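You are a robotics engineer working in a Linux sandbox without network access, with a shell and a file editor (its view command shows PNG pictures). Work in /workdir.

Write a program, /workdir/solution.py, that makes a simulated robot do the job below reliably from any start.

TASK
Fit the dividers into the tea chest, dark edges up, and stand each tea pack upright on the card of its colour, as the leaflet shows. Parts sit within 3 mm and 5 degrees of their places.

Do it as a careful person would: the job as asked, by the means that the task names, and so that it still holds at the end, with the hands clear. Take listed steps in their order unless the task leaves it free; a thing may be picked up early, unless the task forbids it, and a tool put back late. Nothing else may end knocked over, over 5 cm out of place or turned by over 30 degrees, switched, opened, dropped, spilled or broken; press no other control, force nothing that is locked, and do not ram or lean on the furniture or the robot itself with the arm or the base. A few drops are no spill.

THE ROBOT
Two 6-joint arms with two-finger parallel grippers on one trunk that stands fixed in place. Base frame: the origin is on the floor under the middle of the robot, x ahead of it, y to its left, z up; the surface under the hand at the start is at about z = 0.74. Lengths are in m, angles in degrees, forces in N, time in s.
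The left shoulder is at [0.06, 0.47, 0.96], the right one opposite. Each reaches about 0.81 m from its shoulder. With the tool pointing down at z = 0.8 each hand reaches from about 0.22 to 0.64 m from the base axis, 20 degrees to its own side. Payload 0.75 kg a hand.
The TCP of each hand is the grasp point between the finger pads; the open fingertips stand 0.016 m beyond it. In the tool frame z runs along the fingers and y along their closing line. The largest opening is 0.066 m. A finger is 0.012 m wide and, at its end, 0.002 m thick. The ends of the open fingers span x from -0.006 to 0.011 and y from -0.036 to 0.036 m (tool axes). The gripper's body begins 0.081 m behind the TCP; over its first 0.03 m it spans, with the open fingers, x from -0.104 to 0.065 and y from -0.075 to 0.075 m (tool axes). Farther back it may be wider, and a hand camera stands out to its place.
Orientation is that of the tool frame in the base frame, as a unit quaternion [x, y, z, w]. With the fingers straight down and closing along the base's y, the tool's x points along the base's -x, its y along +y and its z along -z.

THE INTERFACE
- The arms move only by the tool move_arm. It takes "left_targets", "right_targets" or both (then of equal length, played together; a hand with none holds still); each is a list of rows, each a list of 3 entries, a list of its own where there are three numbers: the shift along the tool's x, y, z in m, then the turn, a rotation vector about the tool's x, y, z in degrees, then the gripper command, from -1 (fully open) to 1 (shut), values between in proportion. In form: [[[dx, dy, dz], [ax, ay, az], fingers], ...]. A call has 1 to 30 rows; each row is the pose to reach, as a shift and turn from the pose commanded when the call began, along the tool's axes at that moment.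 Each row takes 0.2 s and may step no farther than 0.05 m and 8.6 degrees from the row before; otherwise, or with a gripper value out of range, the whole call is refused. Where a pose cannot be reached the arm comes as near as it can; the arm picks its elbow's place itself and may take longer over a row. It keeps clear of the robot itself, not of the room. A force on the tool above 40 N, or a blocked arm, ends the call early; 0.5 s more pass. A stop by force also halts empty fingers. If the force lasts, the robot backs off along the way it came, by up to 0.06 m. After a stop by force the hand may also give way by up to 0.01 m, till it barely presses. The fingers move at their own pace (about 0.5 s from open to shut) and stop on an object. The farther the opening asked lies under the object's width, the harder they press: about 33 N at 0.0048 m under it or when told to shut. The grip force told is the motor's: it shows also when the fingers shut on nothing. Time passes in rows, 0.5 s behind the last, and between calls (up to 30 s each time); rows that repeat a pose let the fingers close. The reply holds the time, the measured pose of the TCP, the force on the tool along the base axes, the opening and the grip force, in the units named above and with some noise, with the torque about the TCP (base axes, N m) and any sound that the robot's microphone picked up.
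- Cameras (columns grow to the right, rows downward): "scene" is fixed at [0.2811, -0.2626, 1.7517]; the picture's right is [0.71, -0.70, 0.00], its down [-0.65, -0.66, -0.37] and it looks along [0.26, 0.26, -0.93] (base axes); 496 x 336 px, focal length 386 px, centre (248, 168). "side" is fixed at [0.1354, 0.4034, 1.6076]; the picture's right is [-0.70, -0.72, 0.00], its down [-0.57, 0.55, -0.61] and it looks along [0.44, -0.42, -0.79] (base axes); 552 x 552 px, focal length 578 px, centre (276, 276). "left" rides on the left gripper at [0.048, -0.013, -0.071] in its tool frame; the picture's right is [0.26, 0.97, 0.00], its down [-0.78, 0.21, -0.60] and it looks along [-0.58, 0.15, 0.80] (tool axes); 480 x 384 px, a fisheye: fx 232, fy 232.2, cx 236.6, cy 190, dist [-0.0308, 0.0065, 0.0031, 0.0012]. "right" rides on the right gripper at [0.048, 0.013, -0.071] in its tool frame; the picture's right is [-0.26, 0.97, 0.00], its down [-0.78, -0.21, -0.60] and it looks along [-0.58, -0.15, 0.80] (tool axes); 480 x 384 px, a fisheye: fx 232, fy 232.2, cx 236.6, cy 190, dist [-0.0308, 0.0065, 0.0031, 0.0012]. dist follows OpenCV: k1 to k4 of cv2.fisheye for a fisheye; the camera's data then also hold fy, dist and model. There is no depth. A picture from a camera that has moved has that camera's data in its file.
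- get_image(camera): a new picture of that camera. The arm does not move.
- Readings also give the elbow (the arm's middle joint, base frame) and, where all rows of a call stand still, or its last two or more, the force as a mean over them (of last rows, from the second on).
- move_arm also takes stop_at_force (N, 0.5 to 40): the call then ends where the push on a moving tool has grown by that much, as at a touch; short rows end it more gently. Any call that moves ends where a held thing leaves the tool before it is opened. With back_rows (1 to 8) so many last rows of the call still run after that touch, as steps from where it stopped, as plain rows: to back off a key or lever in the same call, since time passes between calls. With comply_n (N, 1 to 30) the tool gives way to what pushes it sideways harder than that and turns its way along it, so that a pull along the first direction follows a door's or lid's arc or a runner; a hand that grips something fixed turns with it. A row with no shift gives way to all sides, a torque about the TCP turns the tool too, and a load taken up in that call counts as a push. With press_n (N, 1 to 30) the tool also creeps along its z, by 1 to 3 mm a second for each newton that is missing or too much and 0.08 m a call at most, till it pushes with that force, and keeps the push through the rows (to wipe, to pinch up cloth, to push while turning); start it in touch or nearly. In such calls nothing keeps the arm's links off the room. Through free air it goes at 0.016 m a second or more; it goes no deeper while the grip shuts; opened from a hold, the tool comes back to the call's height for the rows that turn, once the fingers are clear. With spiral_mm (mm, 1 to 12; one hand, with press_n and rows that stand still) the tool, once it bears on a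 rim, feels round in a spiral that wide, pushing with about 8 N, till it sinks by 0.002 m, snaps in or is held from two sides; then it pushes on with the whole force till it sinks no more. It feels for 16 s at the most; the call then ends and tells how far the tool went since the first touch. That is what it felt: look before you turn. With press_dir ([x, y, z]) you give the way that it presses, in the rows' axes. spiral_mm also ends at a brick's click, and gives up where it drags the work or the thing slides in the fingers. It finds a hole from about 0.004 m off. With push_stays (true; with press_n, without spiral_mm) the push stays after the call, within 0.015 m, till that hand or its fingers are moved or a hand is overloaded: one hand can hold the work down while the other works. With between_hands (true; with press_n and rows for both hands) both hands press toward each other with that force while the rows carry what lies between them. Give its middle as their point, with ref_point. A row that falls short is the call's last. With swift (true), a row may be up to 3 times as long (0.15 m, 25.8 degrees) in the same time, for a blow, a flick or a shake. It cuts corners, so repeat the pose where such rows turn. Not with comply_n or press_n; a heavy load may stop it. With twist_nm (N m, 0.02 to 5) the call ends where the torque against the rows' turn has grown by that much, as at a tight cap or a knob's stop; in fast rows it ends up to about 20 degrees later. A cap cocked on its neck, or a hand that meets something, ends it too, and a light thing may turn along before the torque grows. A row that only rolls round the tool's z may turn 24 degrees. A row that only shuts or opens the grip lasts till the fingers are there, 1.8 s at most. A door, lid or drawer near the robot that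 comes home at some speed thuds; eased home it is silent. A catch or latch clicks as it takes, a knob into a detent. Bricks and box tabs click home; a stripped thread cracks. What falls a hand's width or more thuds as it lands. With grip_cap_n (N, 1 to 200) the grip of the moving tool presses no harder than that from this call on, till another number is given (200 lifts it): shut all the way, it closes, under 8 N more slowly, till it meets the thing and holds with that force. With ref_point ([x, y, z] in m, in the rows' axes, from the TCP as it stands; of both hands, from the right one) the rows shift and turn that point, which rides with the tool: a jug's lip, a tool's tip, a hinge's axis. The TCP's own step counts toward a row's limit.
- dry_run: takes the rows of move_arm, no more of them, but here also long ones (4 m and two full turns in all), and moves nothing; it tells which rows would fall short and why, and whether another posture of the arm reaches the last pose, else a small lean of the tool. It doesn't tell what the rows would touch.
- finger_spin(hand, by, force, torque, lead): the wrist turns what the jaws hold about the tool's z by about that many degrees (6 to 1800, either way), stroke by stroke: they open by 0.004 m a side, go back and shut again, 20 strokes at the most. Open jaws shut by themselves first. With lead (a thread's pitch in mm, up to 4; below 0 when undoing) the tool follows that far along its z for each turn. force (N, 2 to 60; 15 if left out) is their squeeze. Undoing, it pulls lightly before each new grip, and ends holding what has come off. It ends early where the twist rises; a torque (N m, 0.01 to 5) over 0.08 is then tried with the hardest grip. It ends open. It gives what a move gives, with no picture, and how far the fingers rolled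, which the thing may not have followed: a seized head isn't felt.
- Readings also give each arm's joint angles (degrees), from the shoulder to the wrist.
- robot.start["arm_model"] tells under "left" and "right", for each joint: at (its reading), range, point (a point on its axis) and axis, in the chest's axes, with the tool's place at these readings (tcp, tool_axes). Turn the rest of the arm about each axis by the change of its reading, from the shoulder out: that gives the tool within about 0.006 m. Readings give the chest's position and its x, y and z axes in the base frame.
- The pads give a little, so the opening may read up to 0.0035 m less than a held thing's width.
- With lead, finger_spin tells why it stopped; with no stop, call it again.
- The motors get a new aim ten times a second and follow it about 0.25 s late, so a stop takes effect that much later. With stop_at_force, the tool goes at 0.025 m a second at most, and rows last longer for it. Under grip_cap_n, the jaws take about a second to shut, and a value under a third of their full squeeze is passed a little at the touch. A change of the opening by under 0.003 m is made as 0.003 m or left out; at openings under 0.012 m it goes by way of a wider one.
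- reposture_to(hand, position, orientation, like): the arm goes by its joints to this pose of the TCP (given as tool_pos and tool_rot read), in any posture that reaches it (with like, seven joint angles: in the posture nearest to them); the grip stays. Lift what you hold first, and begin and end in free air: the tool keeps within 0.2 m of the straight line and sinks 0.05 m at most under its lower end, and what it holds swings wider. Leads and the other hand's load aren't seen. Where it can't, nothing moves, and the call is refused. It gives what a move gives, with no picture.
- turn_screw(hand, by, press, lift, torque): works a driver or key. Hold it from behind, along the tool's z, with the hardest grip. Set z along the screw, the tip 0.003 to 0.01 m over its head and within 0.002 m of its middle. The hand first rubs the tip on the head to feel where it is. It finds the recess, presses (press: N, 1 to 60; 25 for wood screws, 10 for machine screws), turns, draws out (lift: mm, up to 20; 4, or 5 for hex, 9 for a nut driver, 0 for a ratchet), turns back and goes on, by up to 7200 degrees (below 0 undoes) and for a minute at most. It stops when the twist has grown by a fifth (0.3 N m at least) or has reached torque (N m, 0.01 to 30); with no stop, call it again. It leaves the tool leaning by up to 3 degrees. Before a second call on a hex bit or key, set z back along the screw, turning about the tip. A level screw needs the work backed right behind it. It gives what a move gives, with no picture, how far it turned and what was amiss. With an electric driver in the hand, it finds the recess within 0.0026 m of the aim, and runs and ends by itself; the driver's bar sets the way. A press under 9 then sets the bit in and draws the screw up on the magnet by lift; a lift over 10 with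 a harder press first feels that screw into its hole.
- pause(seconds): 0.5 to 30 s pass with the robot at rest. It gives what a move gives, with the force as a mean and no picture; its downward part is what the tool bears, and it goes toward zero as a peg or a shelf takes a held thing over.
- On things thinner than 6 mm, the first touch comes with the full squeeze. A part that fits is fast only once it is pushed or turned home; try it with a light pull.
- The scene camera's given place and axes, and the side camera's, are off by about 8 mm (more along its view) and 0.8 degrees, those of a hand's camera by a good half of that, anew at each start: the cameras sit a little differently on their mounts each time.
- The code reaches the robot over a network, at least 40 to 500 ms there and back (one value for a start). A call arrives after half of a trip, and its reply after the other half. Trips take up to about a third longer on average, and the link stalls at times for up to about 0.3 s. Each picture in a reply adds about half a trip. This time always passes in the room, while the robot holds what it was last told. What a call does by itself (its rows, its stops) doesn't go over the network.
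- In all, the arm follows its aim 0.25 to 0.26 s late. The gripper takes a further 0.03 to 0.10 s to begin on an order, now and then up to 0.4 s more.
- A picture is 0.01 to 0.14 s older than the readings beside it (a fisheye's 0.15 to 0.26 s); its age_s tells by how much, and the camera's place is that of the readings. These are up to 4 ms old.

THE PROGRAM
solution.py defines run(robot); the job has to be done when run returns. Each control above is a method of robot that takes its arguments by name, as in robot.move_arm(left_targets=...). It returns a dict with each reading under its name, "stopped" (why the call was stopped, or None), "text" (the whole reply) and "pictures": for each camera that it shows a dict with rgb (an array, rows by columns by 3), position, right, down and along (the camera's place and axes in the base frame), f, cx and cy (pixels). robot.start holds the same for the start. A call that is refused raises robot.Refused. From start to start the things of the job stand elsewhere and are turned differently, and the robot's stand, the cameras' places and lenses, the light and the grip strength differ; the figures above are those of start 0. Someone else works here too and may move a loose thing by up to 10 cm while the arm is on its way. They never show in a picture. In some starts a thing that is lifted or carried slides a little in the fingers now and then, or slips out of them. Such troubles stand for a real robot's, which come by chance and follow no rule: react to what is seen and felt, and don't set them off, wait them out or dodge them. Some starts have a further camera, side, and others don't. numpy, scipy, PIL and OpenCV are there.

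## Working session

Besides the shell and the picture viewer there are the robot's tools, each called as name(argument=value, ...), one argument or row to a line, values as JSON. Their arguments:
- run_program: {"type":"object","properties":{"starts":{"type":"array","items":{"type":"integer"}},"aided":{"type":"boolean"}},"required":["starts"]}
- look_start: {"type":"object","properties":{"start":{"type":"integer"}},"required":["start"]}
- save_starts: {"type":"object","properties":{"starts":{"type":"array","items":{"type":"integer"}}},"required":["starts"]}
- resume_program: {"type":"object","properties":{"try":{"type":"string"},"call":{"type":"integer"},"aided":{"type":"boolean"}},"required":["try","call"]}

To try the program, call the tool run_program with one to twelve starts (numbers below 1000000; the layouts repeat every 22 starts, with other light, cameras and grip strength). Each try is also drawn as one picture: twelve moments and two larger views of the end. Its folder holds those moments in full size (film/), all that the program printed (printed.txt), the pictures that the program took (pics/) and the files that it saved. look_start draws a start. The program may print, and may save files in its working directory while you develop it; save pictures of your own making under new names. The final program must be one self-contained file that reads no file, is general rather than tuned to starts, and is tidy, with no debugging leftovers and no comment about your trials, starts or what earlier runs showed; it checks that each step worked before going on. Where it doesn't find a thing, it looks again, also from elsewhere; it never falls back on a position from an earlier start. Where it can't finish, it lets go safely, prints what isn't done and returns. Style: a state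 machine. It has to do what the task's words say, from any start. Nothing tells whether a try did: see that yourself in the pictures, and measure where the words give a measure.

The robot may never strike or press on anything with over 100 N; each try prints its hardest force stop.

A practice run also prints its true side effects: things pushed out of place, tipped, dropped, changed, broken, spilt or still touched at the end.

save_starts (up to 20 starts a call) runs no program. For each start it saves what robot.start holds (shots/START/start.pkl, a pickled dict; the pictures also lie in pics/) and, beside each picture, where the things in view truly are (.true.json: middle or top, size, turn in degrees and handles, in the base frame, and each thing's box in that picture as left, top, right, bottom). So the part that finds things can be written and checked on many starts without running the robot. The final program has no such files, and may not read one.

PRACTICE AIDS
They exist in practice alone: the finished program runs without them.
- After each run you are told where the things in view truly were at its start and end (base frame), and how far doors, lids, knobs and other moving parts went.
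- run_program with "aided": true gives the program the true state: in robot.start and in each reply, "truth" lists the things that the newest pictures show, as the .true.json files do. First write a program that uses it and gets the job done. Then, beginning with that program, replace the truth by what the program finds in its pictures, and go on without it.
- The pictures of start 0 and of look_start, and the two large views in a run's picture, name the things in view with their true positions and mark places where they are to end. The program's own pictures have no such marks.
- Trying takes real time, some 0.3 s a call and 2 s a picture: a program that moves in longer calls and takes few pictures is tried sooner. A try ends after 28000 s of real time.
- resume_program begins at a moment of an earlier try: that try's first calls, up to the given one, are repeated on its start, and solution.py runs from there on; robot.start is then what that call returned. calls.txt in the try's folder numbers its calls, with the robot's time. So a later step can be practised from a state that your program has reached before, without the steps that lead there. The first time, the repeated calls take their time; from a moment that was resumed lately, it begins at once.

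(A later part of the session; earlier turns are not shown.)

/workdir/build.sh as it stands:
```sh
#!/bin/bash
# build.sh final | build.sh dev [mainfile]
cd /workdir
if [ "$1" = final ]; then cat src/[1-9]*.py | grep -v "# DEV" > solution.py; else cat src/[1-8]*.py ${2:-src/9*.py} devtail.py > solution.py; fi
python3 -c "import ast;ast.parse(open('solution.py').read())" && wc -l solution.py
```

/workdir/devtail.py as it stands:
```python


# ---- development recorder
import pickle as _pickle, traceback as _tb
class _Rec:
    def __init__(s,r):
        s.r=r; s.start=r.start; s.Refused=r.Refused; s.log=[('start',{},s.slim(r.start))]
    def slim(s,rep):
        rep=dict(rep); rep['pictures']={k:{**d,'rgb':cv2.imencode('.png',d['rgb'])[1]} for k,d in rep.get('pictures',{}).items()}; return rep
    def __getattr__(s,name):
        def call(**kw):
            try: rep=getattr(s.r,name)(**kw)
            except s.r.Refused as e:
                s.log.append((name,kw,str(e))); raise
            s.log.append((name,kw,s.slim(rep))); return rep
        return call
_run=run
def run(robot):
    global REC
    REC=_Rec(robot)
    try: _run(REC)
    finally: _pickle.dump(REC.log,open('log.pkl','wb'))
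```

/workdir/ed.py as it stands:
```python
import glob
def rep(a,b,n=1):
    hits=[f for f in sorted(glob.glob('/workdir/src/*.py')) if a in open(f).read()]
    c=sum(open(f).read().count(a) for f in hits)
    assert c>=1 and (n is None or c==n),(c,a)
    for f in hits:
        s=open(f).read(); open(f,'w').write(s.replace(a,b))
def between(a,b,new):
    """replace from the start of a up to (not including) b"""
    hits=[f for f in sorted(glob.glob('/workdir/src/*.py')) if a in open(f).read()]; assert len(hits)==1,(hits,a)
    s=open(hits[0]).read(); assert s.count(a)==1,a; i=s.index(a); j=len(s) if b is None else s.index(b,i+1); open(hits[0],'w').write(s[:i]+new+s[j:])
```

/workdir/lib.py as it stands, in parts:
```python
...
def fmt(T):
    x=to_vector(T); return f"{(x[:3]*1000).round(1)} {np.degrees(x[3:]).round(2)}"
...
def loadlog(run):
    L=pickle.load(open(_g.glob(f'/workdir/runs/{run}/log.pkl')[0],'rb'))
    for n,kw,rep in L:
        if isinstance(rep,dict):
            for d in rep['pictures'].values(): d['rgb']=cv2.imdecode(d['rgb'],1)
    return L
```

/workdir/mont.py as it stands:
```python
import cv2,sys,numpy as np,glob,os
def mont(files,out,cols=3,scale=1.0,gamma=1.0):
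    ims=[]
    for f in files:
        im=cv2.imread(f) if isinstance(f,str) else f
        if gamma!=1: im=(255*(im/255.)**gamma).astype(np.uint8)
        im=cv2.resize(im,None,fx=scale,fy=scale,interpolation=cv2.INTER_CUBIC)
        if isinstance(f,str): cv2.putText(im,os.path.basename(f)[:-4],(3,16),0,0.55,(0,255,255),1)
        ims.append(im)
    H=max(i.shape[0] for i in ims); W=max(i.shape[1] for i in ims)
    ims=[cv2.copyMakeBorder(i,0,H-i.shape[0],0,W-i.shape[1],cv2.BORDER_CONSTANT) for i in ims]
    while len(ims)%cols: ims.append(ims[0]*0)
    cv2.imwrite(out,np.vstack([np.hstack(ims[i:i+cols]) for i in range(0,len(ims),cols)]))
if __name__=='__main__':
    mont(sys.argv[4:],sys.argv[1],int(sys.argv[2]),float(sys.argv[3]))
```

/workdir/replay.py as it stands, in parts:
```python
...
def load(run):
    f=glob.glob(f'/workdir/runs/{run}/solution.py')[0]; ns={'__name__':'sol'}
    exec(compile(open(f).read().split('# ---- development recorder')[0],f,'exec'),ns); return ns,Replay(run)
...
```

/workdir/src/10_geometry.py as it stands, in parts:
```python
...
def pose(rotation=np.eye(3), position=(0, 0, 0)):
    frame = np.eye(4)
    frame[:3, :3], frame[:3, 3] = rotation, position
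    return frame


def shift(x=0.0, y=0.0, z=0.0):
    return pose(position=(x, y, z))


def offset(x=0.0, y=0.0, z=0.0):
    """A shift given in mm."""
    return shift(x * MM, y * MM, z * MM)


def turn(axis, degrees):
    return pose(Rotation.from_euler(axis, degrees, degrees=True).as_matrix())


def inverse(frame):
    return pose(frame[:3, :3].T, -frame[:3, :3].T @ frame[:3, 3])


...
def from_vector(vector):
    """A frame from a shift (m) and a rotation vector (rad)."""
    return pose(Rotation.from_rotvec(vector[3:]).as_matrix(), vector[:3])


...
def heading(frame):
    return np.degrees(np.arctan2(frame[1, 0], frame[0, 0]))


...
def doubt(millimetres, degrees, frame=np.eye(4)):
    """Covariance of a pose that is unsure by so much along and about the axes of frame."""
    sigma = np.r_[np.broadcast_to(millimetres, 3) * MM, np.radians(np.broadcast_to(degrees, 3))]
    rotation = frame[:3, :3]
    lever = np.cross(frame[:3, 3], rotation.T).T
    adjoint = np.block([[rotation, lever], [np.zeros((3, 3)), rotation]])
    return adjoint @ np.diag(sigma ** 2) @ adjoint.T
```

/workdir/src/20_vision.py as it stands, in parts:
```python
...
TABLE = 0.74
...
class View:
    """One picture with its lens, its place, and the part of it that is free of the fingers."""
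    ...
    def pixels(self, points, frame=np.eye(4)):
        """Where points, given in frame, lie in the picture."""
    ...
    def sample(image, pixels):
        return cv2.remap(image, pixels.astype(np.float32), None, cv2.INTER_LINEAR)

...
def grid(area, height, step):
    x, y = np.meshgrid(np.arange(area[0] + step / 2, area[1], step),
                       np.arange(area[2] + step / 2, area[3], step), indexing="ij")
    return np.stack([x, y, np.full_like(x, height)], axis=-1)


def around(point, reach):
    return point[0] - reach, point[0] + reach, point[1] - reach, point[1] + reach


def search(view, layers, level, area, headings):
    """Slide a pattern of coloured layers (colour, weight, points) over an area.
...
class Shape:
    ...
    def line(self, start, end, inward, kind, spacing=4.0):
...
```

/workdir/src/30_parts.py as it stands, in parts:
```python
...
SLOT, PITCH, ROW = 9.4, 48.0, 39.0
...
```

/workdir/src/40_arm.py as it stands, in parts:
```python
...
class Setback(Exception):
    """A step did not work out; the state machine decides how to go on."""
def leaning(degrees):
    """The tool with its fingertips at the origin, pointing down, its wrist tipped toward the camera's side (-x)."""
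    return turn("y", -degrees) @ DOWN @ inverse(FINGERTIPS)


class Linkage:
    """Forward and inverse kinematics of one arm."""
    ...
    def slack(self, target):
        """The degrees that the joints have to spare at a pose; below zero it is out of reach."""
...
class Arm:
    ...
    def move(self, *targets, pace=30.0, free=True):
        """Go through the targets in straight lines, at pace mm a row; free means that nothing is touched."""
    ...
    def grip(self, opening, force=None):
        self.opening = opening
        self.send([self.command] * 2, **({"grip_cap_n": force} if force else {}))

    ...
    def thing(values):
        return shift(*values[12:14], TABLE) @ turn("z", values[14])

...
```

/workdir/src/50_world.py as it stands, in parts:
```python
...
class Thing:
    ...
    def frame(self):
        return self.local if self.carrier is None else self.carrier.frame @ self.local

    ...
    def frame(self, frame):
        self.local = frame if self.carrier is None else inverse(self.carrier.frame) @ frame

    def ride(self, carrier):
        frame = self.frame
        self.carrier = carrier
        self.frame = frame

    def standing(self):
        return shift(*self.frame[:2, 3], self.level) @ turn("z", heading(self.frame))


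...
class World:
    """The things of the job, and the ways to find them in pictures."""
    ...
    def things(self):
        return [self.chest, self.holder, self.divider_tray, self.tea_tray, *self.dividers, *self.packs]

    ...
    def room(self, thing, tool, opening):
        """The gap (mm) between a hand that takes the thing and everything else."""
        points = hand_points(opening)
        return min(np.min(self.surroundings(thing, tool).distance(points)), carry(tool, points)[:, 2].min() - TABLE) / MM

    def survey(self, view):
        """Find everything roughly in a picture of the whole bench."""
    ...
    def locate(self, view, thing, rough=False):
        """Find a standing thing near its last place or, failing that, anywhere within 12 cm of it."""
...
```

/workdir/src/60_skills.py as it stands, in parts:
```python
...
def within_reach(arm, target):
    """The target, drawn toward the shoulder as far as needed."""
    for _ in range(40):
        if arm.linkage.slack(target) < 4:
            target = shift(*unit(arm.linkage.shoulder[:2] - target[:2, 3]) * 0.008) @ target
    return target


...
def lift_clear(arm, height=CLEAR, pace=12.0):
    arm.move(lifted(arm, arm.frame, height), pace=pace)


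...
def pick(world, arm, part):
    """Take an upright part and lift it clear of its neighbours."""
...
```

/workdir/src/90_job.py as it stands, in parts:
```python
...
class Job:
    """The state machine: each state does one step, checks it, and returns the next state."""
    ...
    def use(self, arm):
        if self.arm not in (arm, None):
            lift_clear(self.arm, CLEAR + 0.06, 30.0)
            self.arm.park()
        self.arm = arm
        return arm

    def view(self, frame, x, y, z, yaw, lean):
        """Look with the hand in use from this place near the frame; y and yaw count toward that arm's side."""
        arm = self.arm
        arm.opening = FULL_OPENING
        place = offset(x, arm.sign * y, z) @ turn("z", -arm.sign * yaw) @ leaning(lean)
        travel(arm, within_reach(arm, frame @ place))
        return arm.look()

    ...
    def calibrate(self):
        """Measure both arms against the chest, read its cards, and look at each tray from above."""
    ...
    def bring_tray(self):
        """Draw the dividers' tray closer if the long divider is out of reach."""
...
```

```bash
cd /workdir && cat > t_a.py <<'E'
from lib import *
import os
A=[]
for run in sorted(os.listdir('runs')):
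    if run.startswith('021'):
        for n,kw,r in pickle.load(open(f'runs/{run}/log.pkl','rb')):
            if isinstance(r,dict) and 'left_joint angles' in r: A.append(r['left_joint angles']+r['right_joint angles'])
print(np.min(A,0)); print(np.max(A,0))
ims=[]
for run in('021_start25','020_start17','020_start16'):
    L=loadlog(run); v=View(L[3][2]['pictures']['scene']); w=World(); w.survey(v)
    g=grid((-.45,.3,-.4,.6),0,.002)[::-1,::-1]; im=v.sample(v.rgb,v.pixels(g,w.tea_tray.frame))[:,:,::-1].clip(0,255).astype(np.uint8).copy()
    for k in range(0,500,50): cv2.line(im,(k,0),(k,375),(0,255,255),1); cv2.line(im,(0,k),(500,k),(0,255,255),1)
    ims.append(im); print(fmt(w.tea_tray.frame))
mont(ims,'v/m.png',3,1)
lk=Linkage(L[0][2],'right'); print(lk.limits.T); t=time.time()
for i in range(50): lk.slack(shift(.4,-.3,.8)@turn('z',i)@leaning(30))
print((time.time()-t)/50); t=time.time()
for i in range(50): w.room(w.packs[0],shift(.4,-.3,.8)@turn('z',i)@leaning(30),60)
print((time.time()-t)/50)
E
python3 t_a.py
```

```text
[ -43.1  -24.9    0.    38.5  -39.3   20.9  -98.9  -43.1  -25.     0.    35.4  -51.8   16.6 -159.7]
[ 79.6  60.    0.  132.8  36.8 104.3  98.9  80.2  62.7   0.  135.5  11.7 124.4 106.2]
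[ 647.5 -299.   740. ] [ 0.  0. 15.]
[ 487.  -294.5  740. ] [  0.   0. -18.]
[ 547.  -339.5  740. ] [0. 0. 0.]
[[-175. -104.    2. -175. -105. -175.]
 [ 175.   70.  178.  175.  126.  175.]]
0.0011722755432128907
0.0009137487411499023
```

View /workdir/v/m.png

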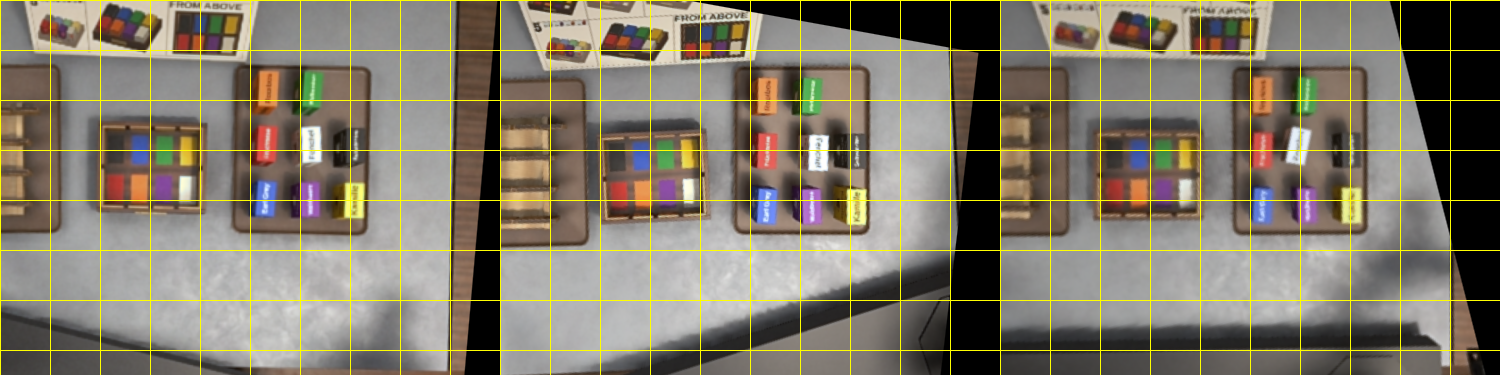

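```bash
cd /workdir && cat > e1.py <<'E'
from ed import *
between("    def locate(self, view","    def follow_chest",'''    def locate(self, view, thing, rough=False):
        """Find a standing thing near its last place or, failing that, anywhere within 12 cm of it."""
        def guesses():
            yield start
            headings = heading(start) + np.arange(-90, 90, 6)
            found, score = search(view, thing.layers, thing.level, around(start[:2, 3], 0.12), headings)
            if score > 0.2:
                yield found
            if thing in (self.chest, self.holder):
                yield from [best.frame @ offset(*step) for step in ((0, PITCH), (0, -PITCH), (PITCH, 0), (-PITCH, 0))]

        wide = doubt(12, 3) if rough else doubt((10, 10, 2), (0.6, 0.6, 8 if thing in self.packs else 3))
        start = thing.frame if rough else thing.standing()
        best = self.fit(view, thing, start, doubt(8, 1) if rough else doubt(2, (0.5, 0.5, 1)))
        for guess in guesses():
            if best.quality > 0.75:
                break
            fit = self.fit(view, thing, guess, wide)
            best = fit if fit.quality > best.quality + 0.02 else best
        if best.quality < (0.7 if rough else 0.5):
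            raise Setback(f"the {thing.name} is not to be seen")
        thing.frame = best.frame

''')
E
python3 e1.py; cp src/90_job.py exp_drop.py; cat >> exp_drop.py <<'E'

def run(robot):
    job=Job(robot); w=job.world; job.survey(); job.calibrate(); job.bring_tray()
    rng=np.random.default_rng(int(abs(robot.start['left_tool_pos'][0])*1e6))
    i=rng.integers(2); parts=[w.dividers[i],w.dividers[i+2]]+[w.packs[k] for k in rng.permutation([0,7,*rng.permutation([1,2,3,4,5,6])[:3]])]
    for part in parts:
        try:
            job.part=part; arm=job.use(job.left if part in w.dividers else job.right); pick(w,arm,part); s=rng.choice([-1,1])
            if part in w.dividers: T=part.origin@offset(rng.normal()*6,-s*rng.uniform(8,14),rng.uniform(22,40))@turn('z',rng.normal()*3)@turn('x',s*rng.uniform(10,18))
            else: T=part.origin@offset(*rng.normal(size=2)*12,rng.uniform(70,95))@turn('z',rng.normal()*12)@turn('x',s*rng.uniform(10,35))@turn('y',-rng.uniform(0,25))
            arm.move(within_reach(arm,T@inverse(part.local)),pace=12.); arm.grip(arm.width+14); part.ride(None); lift_clear(arm)
            spot=shift(*part.frame[:2,3],TABLE)
            views=[job.view(spot,*p) for p in ((-70,-50,170,0,10),(-10,100,170,70,5),(60,0,170,20,-5))]
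            DATA.append(dict(name=part.name,k=w.things().index(part),origin=part.origin,frames=[t.frame for t in w.things()],order=[p.colour for p in w.packs],views=[{**v.__dict__,'rgb':v.rgb.astype(np.float16)} for v in views],truth=[t for l in REC.log[-5:] for t in (l[2].get('truth') or [])]))
        except Setback as e: print(e); arm.grip(60); lift_clear(arm)
    _pickle.dump(DATA,open('data.pkl','wb'))
DATA=[]
E
./build.sh dev exp_drop.py
```

```text
1548 solution.py
```

run_program(
  starts=[1,3,5,8,13,30],
  aided=true,
)

```text
start 1: the program ran to its end; ended at 217 s after 134 calls; force stops 0; side effects: none; picture: runs/022_start1/film.png
truly, at the start (base frame, m): long divider middle [0.628, 0.297, 0.773], turned -92.0 degrees; short divider middle [0.448, 0.303, 0.773], turned -92.0 degrees; short divider middle [0.508, 0.301, 0.773], turned -92.0 degrees; short divider middle [0.568, 0.299, 0.773], turned -92.0 degrees; black tea pack middle [0.536, -0.372, 0.785], turned -91.0 degrees; blue tea pack middle [0.439, -0.205, 0.785], turned -95.0 degrees; green tea pack middle [0.64, -0.294, 0.785], turned -95.0 degrees; yellow tea pack middle [0.434, -0.369, 0.785], turned -92.0 degrees; red tea pack middle [0.541, -0.208, 0.785], turned -94.0 degrees; orange tea pack middle [0.643, -0.212, 0.785], turned -93.0 degrees; purple tea pack middle [0.437, -0.287, 0.785], turned -90.0 degrees; white tea pack middle [0.539, -0.29, 0.785], turned -89.0 degrees; tea chest middle [0.503, 0.006, 0.77], turned -92.0 degrees; divider holder middle [0.538, 0.3, 0.753], turned -92.0 degrees; divider tray middle [0.558, 0.299, 0.746], turned -92.0 degrees; tea tray middle [0.539, -0.29, 0.746], turned -92.0 degrees
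truly, at the end (base frame, m): long divider middle [0.565, 0.305, 0.766], turned -92.0 degrees; short divider middle [0.419, 0.31, 0.773], turned -92.0 degrees; short divider middle [0.507, 0.306, 0.766], turned -93.0 degrees; short divider middle [0.534, 0.305, 0.773], turned -92.0 degrees; black tea pack middle [0.536, -0.372, 0.785], turned -91.0 degrees; blue tea pack middle [0.437, -0.205, 0.785], turned -95.0 degrees; green tea pack middle [0.64, -0.294, 0.785], turned -95.0 degrees; yellow tea pack middle [0.431, -0.389, 0.785], turned -107.0 degrees; red tea pack middle [0.541, -0.208, 0.785], turned -94.0 degrees; orange tea pack middle [0.643, -0.212, 0.785], turned -93.0 degrees; purple tea pack middle [0.437, -0.287, 0.785], turned -90.0 degrees; white tea pack middle [0.527, -0.299, 0.785], turned -86.0 degrees; tea tray middle [0.538, -0.29, 0.746], turned -92.0 degrees; tea chest middle [0.503, 0.006, 0.77], turned -92.0 degrees; breakfast tray middle [0.473, 0.777, 0.749], turned -92.0 degrees; tea chest leaflet middle [0.826, -0.036, 0.873], turned -90.0 degrees
the right arm does not reach [ 0.17 -0.4   0.89]
the green pack is not to be seen
the right arm stopped: out of reach

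start 3: the program ran to its end; ended at 183 s after 115 calls; force stops 0; side effects: none; picture: runs/022_start3/film.png
truly, at the start (base frame, m): long divider middle [0.55, 0.304, 0.773], turned -76.0 degrees; short divider middle [0.375, 0.26, 0.773], turned -76.0 degrees; short divider middle [0.433, 0.275, 0.773], turned -76.0 degrees; short divider middle [0.492, 0.289, 0.773], turned -76.0 degrees; black tea pack middle [0.645, -0.385, 0.785], turned -76.0 degrees; blue tea pack middle [0.51, -0.248, 0.785], turned -80.0 degrees; green tea pack middle [0.727, -0.282, 0.785], turned -80.0 degrees; yellow tea pack middle [0.546, -0.408, 0.785], turned -77.0 degrees; red tea pack middle [0.609, -0.225, 0.785], turned -79.0 degrees; orange tea pack middle [0.708, -0.202, 0.785], turned -78.0 degrees; purple tea pack middle [0.528, -0.328, 0.785], turned -75.0 degrees; white tea pack middle [0.627, -0.305, 0.785], turned -74.0 degrees; cocoa drink box middle [0.402, -0.869, 0.757], turned 15.0 degrees; raisin box middle [0.524, -0.841, 0.75], turned 11.0 degrees; divider holder middle [0.463, 0.282, 0.753], turned -76.0 degrees; divider tray middle [0.482, 0.287, 0.746], turned -76.0 degrees
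truly, at the end (base frame, m): long divider middle [0.518, 0.295, 0.766], turned -76.0 degrees; short divider middle [0.375, 0.26, 0.773], turned -76.0 degrees; short divider middle [0.462, 0.286, 0.766], turned -76.0 degrees; short divider middle [0.488, 0.289, 0.773], turned -76.0 degrees; black tea pack middle [0.649, -0.387, 0.785], turned -76.0 degrees; blue tea pack middle [0.51, -0.248, 0.785], turned -80.0 degrees; green tea pack middle [0.727, -0.282, 0.785], turned -80.0 degrees; yellow tea pack middle [0.546, -0.408, 0.785], turned -77.0 degrees; red tea pack middle [0.609, -0.225, 0.785], turned -79.0 degrees; orange tea pack middle [0.708, -0.202, 0.785], turned -78.0 degrees; purple tea pack middle [0.528, -0.328, 0.785], turned -75.0 degrees; white tea pack middle [0.644, -0.315, 0.785], turned -50.0 degrees; tea tray middle [0.627, -0.305, 0.746], turned -77.0 degrees; breakfast tray middle [0.293, 0.711, 0.749], turned -77.0 degrees; tea chest leaflet middle [0.824, 0.069, 0.873], turned -78.0 degrees; tea chest middle [0.518, -0.027, 0.77], turned -77.0 degrees
the right arm stopped: out of reach
the blue pack is not to be seen
the purple pack is not to be seen
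the orange pack is not to be seen

start 5: the program crashed; ended at 212 s after 127 calls; force stops 0; side effects: none; picture: runs/022_start5/film.png
truly, at the start (base frame, m): long divider middle [0.648, 0.236, 0.773], turned -96.0 degrees; short divider middle [0.469, 0.255, 0.773], turned -96.0 degrees; short divider middle [0.529, 0.248, 0.773], turned -96.0 degrees; short divider middle [0.588, 0.242, 0.773], turned -96.0 degrees; black tea pack middle [0.507, -0.425, 0.785], turned -95.0 degrees; blue tea pack middle [0.423, -0.251, 0.785], turned -99.0 degrees; green tea pack middle [0.617, -0.354, 0.785], turned -99.0 degrees; yellow tea pack middle [0.406, -0.414, 0.785], turned -96.0 degrees; red tea pack middle [0.525, -0.262, 0.785], turned -98.0 degrees; orange tea pack middle [0.626, -0.273, 0.785], turned -97.0 degrees; purple tea pack middle [0.414, -0.333, 0.785], turned -94.0 degrees; white tea pack middle [0.516, -0.343, 0.785], turned -93.0 degrees; tea tray middle [0.516, -0.343, 0.746], turned -96.0 degrees; tea chest middle [0.502, -0.045, 0.77], turned -96.0 degrees; divider holder middle [0.559, 0.245, 0.753], turned -96.0 degrees; divider tray middle [0.578, 0.243, 0.746], turned -96.0 degrees
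truly, at the end (base frame, m): long divider middle [0.594, 0.258, 0.772], turned -96.0 degrees; short divider middle [0.41, 0.277, 0.773], turned -96.0 degrees; short divider middle [0.503, 0.273, 0.766], turned -96.0 degrees; short divider middle [0.534, 0.263, 0.772], turned -96.0 degrees; black tea pack middle [0.498, -0.427, 0.776], turned -100.0 degrees; blue tea pack middle [0.423, -0.251, 0.785], turned -99.0 degrees; green tea pack middle [0.617, -0.354, 0.785], turned -99.0 degrees; yellow tea pack middle [0.406, -0.414, 0.785], turned -96.0 degrees; red tea pack middle [0.525, -0.262, 0.785], turned -99.0 degrees; orange tea pack middle [0.626, -0.273, 0.785], turned -97.0 degrees; purple tea pack middle [0.415, -0.314, 0.785], turned -89.0 degrees; white tea pack middle [0.505, -0.306, 0.785], turned -110.0 degrees; tea tray middle [0.516, -0.343, 0.746], turned -96.0 degrees; tea chest middle [0.502, -0.045, 0.77], turned -96.0 degrees; breakfast tray middle [0.529, 0.726, 0.749], turned -96.0 degrees; cheese pack middle [0.358, -0.829, 0.75], turned -5.0 degrees
the right arm stopped: out of reach
Traceback (most recent call last):
  File "solution.py", line 1520, in run
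    arm.move(within_reach(arm,T@inverse(part.local)),pace=12.); arm.grip(arm.width+14); part.ride(None); lift_clear(arm)
    ~~~~~~~~^^^^^^^^^^^^^^^^^^^^^^^^^^^^^^^^^^^^^^^^^^^^^^^^^^
  File "solution.py", line 673, in move
    self.send(commands[1:] + commands[-1:])
    ~~~~~~~~~^^^^^^^^^^^^^^^^^^^^^^^^^^^^^^
  File "solution.py", line 654, in send
    raise Setback(f"the {self.side} arm stopped: {reply['stopped'] or 'out of reach'}")
<run_path>.Setback: the right arm stopped: out of reach

During handling of the above exception, another exception occurred:

Traceback (most recent call last):
  File "solution.py", line 1547, in run
    try: _run(REC)
         ~~~~^^^^^
  File "solution.py", line 1524, in run
    except Setback as e: print(e); arm.grip(60); lift_clear(arm)
                                                 ~~~~~~~~~~^^^^^
  File "solution.py", line 996, in lift_clear
    arm.move(lifted(arm, arm.frame, height), pace=pace)
    ~~~~~~~~^^^^^^^^^^^^^^^^^^^^^^^^^^^^^^^^^^^^^^^^^^^
  File "solution.py", line 661, in move
    raise Setback(f"the {self.side} arm does not reach {target[:3, 3].round(2)}")
<run_path>.Setback: the right arm does not reach [ 0.13 -0.46  0.91]

start 8: the program ran to its end; ended at 241 s after 137 calls; force stops 0; side effects: none; picture: runs/022_start8/film.png
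truly, at the start (base frame, m): long divider middle [0.613, 0.272, 0.773], turned -93.0 degrees; short divider middle [0.433, 0.28, 0.773], turned -93.0 degrees; short divider middle [0.493, 0.278, 0.773], turned -93.0 degrees; short divider middle [0.553, 0.275, 0.773], turned -93.0 degrees; black tea pack middle [0.525, -0.371, 0.785], turned -91.0 degrees; blue tea pack middle [0.428, -0.204, 0.785], turned -95.0 degrees; green tea pack middle [0.63, -0.293, 0.785], turned -95.0 degrees; yellow tea pack middle [0.423, -0.368, 0.785], turned -92.0 degrees; red tea pack middle [0.53, -0.207, 0.785], turned -94.0 degrees; orange tea pack middle [0.632, -0.211, 0.785], turned -93.0 degrees; purple tea pack middle [0.426, -0.286, 0.785], turned -90.0 degrees; white tea pack middle [0.528, -0.289, 0.785], turned -89.0 degrees; tea chest middle [0.493, 0.007, 0.77], turned -92.0 degrees; tea tray middle [0.528, -0.289, 0.746], turned -92.0 degrees; divider holder middle [0.523, 0.276, 0.753], turned -93.0 degrees; divider tray middle [0.543, 0.275, 0.746], turned -93.0 degrees
truly, at the end (base frame, m): long divider middle [0.613, 0.272, 0.773], turned -93.0 degrees; short divider middle [0.394, 0.287, 0.761], turned -98.0 degrees; short divider middle [0.489, 0.278, 0.773], turned -93.0 degrees; short divider middle [0.519, 0.271, 0.766], turned -92.0 degrees; black tea pack middle [0.525, -0.371, 0.785], turned -91.0 degrees; blue tea pack middle [0.428, -0.204, 0.785], turned -95.0 degrees; green tea pack middle [0.653, -0.282, 0.785], turned -133.0 degrees; yellow tea pack middle [0.423, -0.368, 0.785], turned -92.0 degrees; red tea pack middle [0.535, -0.182, 0.785], turned -82.0 degrees; orange tea pack middle [0.632, -0.211, 0.785], turned -93.0 degrees;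 purple tea pack middle [0.425, -0.286, 0.785], turned -90.0 degrees; white tea pack middle [0.52, -0.271, 0.785], turned -113.0 degrees; tea tray middle [0.528, -0.289, 0.746], turned -92.0 degrees; tea chest middle [0.493, 0.007, 0.77], turned -92.0 degrees; breakfast tray middle [0.465, 0.779, 0.749], turned -92.0 degrees
the orange pack is not to be seen
the right arm stopped: out of reach

start 13: the program ran to its end; ended at 251 s after 150 calls; force stops 0; side effects: none; picture: runs/022_start13/film.png
truly, at the start (base frame, m): long divider middle [0.639, 0.325, 0.773], turned -90.0 degrees; short divider middle [0.459, 0.326, 0.773], turned -90.0 degrees; short divider middle [0.519, 0.326, 0.773], turned -90.0 degrees; short divider middle [0.579, 0.326, 0.773], turned -90.0 degrees; black tea pack middle [0.574, -0.383, 0.785], turned -89.0 degrees; blue tea pack middle [0.472, -0.219, 0.785], turned -93.0 degrees; green tea pack middle [0.676, -0.301, 0.785], turned -93.0 degrees; yellow tea pack middle [0.472, -0.383, 0.785], turned -90.0 degrees; red tea pack middle [0.574, -0.219, 0.785], turned -92.0 degrees; orange tea pack middle [0.676, -0.219, 0.785], turned -91.0 degrees; purple tea pack middle [0.472, -0.301, 0.785], turned -88.0 degrees; white tea pack middle [0.574, -0.301, 0.785], turned -87.0 degrees; tea chest middle [0.529, -0.006, 0.77], turned -90.0 degrees; divider holder middle [0.549, 0.326, 0.753], turned -90.0 degrees; divider tray middle [0.569, 0.326, 0.746], turned -90.0 degrees; tea tray middle [0.574, -0.301, 0.746], turned -90.0 degrees
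truly, at the end (base frame, m): long divider middle [0.656, 0.338, 0.748], turned -90.0 degrees; short divider middle [0.424, 0.332, 0.772], turned -90.0 degrees; short divider middle [0.456, 0.335, 0.766], turned -91.0 degrees; short divider middle [0.549, 0.331, 0.773], turned -90.0 degrees; black tea pack middle [0.574, -0.383, 0.785], turned -89.0 degrees; blue tea pack middle [0.342, -0.359, 0.772], turned -133.0 degrees; green tea pack middle [0.676, -0.301, 0.785], turned -93.0 degrees; yellow tea pack middle [0.472, -0.383, 0.785], turned -90.0 degrees; red tea pack middle [0.574, -0.214, 0.785], turned -96.0 degrees; orange tea pack middle [0.679, -0.218, 0.785], turned -83.0 degrees; purple tea pack middle [0.465, -0.29, 0.785], turned -73.0 degrees; white tea pack middle [0.559, -0.272, 0.761], turned 105.0 degrees; tea tray middle [0.574, -0.301, 0.746], turned -90.0 degrees; tea chest middle [0.529, -0.006, 0.77], turned -90.0 degrees; breakfast tray middle [0.476, 0.764, 0.749], turned -90.0 degrees
the right arm does not reach [ 0.06 -0.47  0.9 ]
the right arm stopped: out of reach
the right arm stopped: out of reach

start 30: the program ran to its end; ended at 158 s after 99 calls; force stops 0; side effects: none; picture: runs/022_start30/film.png
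truly, at the start (base frame, m): long divider middle [0.612, 0.272, 0.773], turned -93.0 degrees; short divider middle [0.433, 0.28, 0.773], turned -93.0 degrees; short divider middle [0.493, 0.278, 0.773], turned -93.0 degrees; short divider middle [0.553, 0.275, 0.773], turned -93.0 degrees; black tea pack middle [0.525, -0.371, 0.785], turned -91.0 degrees; blue tea pack middle [0.429, -0.204, 0.785], turned -95.0 degrees; green tea pack middle [0.63, -0.293, 0.785], turned -95.0 degrees; yellow tea pack middle [0.423, -0.368, 0.785], turned -92.0 degrees; red tea pack middle [0.53, -0.207, 0.785], turned -94.0 degrees; orange tea pack middle [0.632, -0.211, 0.785], turned -93.0 degrees; purple tea pack middle [0.426, -0.286, 0.785], turned -90.0 degrees; white tea pack middle [0.528, -0.289, 0.785], turned -89.0 degrees; tea chest middle [0.493, 0.007, 0.77], turned -92.0 degrees; divider holder middle [0.523, 0.276, 0.753], turned -93.0 degrees; tea tray middle [0.528, -0.289, 0.746], turned -92.0 degrees; divider tray middle [0.543, 0.275, 0.746], turned -93.0 degrees
truly, at the end (base frame, m): long divider middle [0.616, 0.272, 0.772], turned -93.0 degrees; short divider middle [0.422, 0.283, 0.78], turned -87.0 degrees; short divider middle [0.492, 0.278, 0.773], turned -93.0 degrees; short divider middle [0.585, 0.273, 0.766], turned -93.0 degrees; black tea pack middle [0.525, -0.371, 0.785], turned -91.0 degrees; blue tea pack middle [0.429, -0.204, 0.785], turned -95.0 degrees; green tea pack middle [0.63, -0.293, 0.785], turned -95.0 degrees; yellow tea pack middle [0.423, -0.368, 0.785], turned -92.0 degrees; red tea pack middle [0.53, -0.207, 0.785], turned -94.0 degrees; orange tea pack middle [0.641, -0.211, 0.785], turned -90.0 degrees; purple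 tea pack middle [0.426, -0.286, 0.785], turned -90.0 degrees; white tea pack middle [0.528, -0.289, 0.785], turned -89.0 degrees; tea tray middle [0.528, -0.289, 0.746], turned -92.0 degrees; breakfast tray middle [0.464, 0.779, 0.749], turned -92.0 degrees; tea chest middle [0.493, 0.007, 0.77], turned -92.0 degrees
the right arm stopped: out of reach
the blue pack is not to be seen
the yellow pack is not to be seen
the white pack is not to be seen
the black pack is not to be seen
```

```bash
cd /workdir && cat > t_a.py <<'E'
from lib import *
for run in('022_start30','022_start3','022_start8','022_start13'):
    L=pickle.load(open(f'runs/{run}/log.pkl','rb')); cmd=None; k=0
    for i,(n,kw,r) in enumerate(L):
        if n=='reposture_to' and kw['hand']=='right': cmd=pose(Rotation.from_quat(kw['orientation']).as_matrix(),kw['position'])
        if n=='move_arm' and 'right_targets' in kw:
            a=kw['right_targets'][-1]; cmd=cmd@from_vector(np.r_[a[0],np.radians(a[1])]); M=pose(Rotation.from_quat(r['right_tool_rot']).as_matrix(),r['right_tool_pos'])
            if 'out of reach' in r['text']:
                k=3; print(run,i,[l[:420] for l in r['text'].split('\n') if not l.startswith(('left_','right_','chest','time','right joints'))],r['right_joint angles'])
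            if k: k-=1; print('   ',i,(M[:3,3]*1e3).round(),fmt(inverse(cmd)@M))
E
python3 t_a.py
```

```text
022_start30 81 ["right hand out of reach, approached as far as the arm can: row 6 (row 6: the arm can't take that pose from this posture; short by 0.005 m and 2.0 degrees)"] [26.2, 29.4, 0.0, 96.1, -69.7, 8.8, 99.6]
    81 [ 609. -232.  894.] [-8.8 24.3  6.8] [ 7.62  7.97 -6.79]
    82 [ 609. -232.  895.] [-9.6 25.2  6.5] [ 7.39  7.84 -6.7 ]
    83 [ 610. -231.  908.] [-2.9 23.1 10. ] [ 7.96  8.86 -6.53]
022_start3 101 ["right hand out of reach, approached as far as the arm can: row 4 (row 4: the arm can't take that pose from this posture; short by 0.007 m and 1.0 degrees)"] [8.8, 25.5, 0.0, 101.0, -35.8, 3.9, 25.7]
    101 [ 632. -389.  900.] [-13.5 -13.5   2.2] [-7.21  8.58  8.6 ]
    102 [ 633. -388.  900.] [-14.6 -13.    2.1] [-7.07  8.29  8.28]
    103 [ 633. -384.  904.] [ -2.4 -10.8   8.2] [-7.23  9.99  8.49]
022_start8 135 ['right hand out of reach, approached as far as the arm can: row 21 (row 21: joint 5 at its end (1 is at the shoulder); short by 0.004 m and 2.0 degrees)'] [20.1, 62.5, 0.0, 27.6, -13.4, 122.4, 149.5]
    135 [ 530. -340.  881.] [ 40.8 -34.8  -0.2] [-26.82   0.34 -34.26]
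    136 [ 527. -340.  876.] [ 41.8 -34.    6. ] [-26.57  -1.09 -34.02]
    137 [ 506. -345.  890.] [ 32.1 -20.1   9.8] [-25.5   -3.42 -33.47]
022_start13 117 ["right hand out of reach, approached as far as the arm can: row 2 (row 2: the arm would meet the robot's body; short by 0.003 m and 0.0 degrees)"] [59.8, -31.3, 0.0, 172.7, -102.1, 34.7, 169.9]
    117 [ 258. -350.  899.] [ 2.  -0.7  3.8] [0.59 0.35 0.04]
    118 [ 258. -350.  899.] [ 1.8 -0.6  3.8] [ 0.65  0.31 -0.15]
    119 [ 258. -351.  901.] [ 3.8 -6.5  3.2] [ 1.5   0.69 -0.44]
022_start13 148 ["right hand out of reach, approached as far as the arm can: row 2 (row 2: the arm can't take that pose from this posture; short by 0.006 m and 2.0 degrees)"] [18.8, -0.1, 0.0, 136.0, 77.6, 8.8, -74.1]
    148 [ 429. -313.  898.] [-29.7 -57.4  48.8] [-17.97 -28.85 -13.93]
    149 [ 429. -313.  898.] [-29.4 -57.4  48.9] [-17.9  -28.73 -14.4 ]
    150 [ 432. -312.  905.] [-26.4 -57.7  45.7] [-17.78 -29.08 -13.5 ]
```

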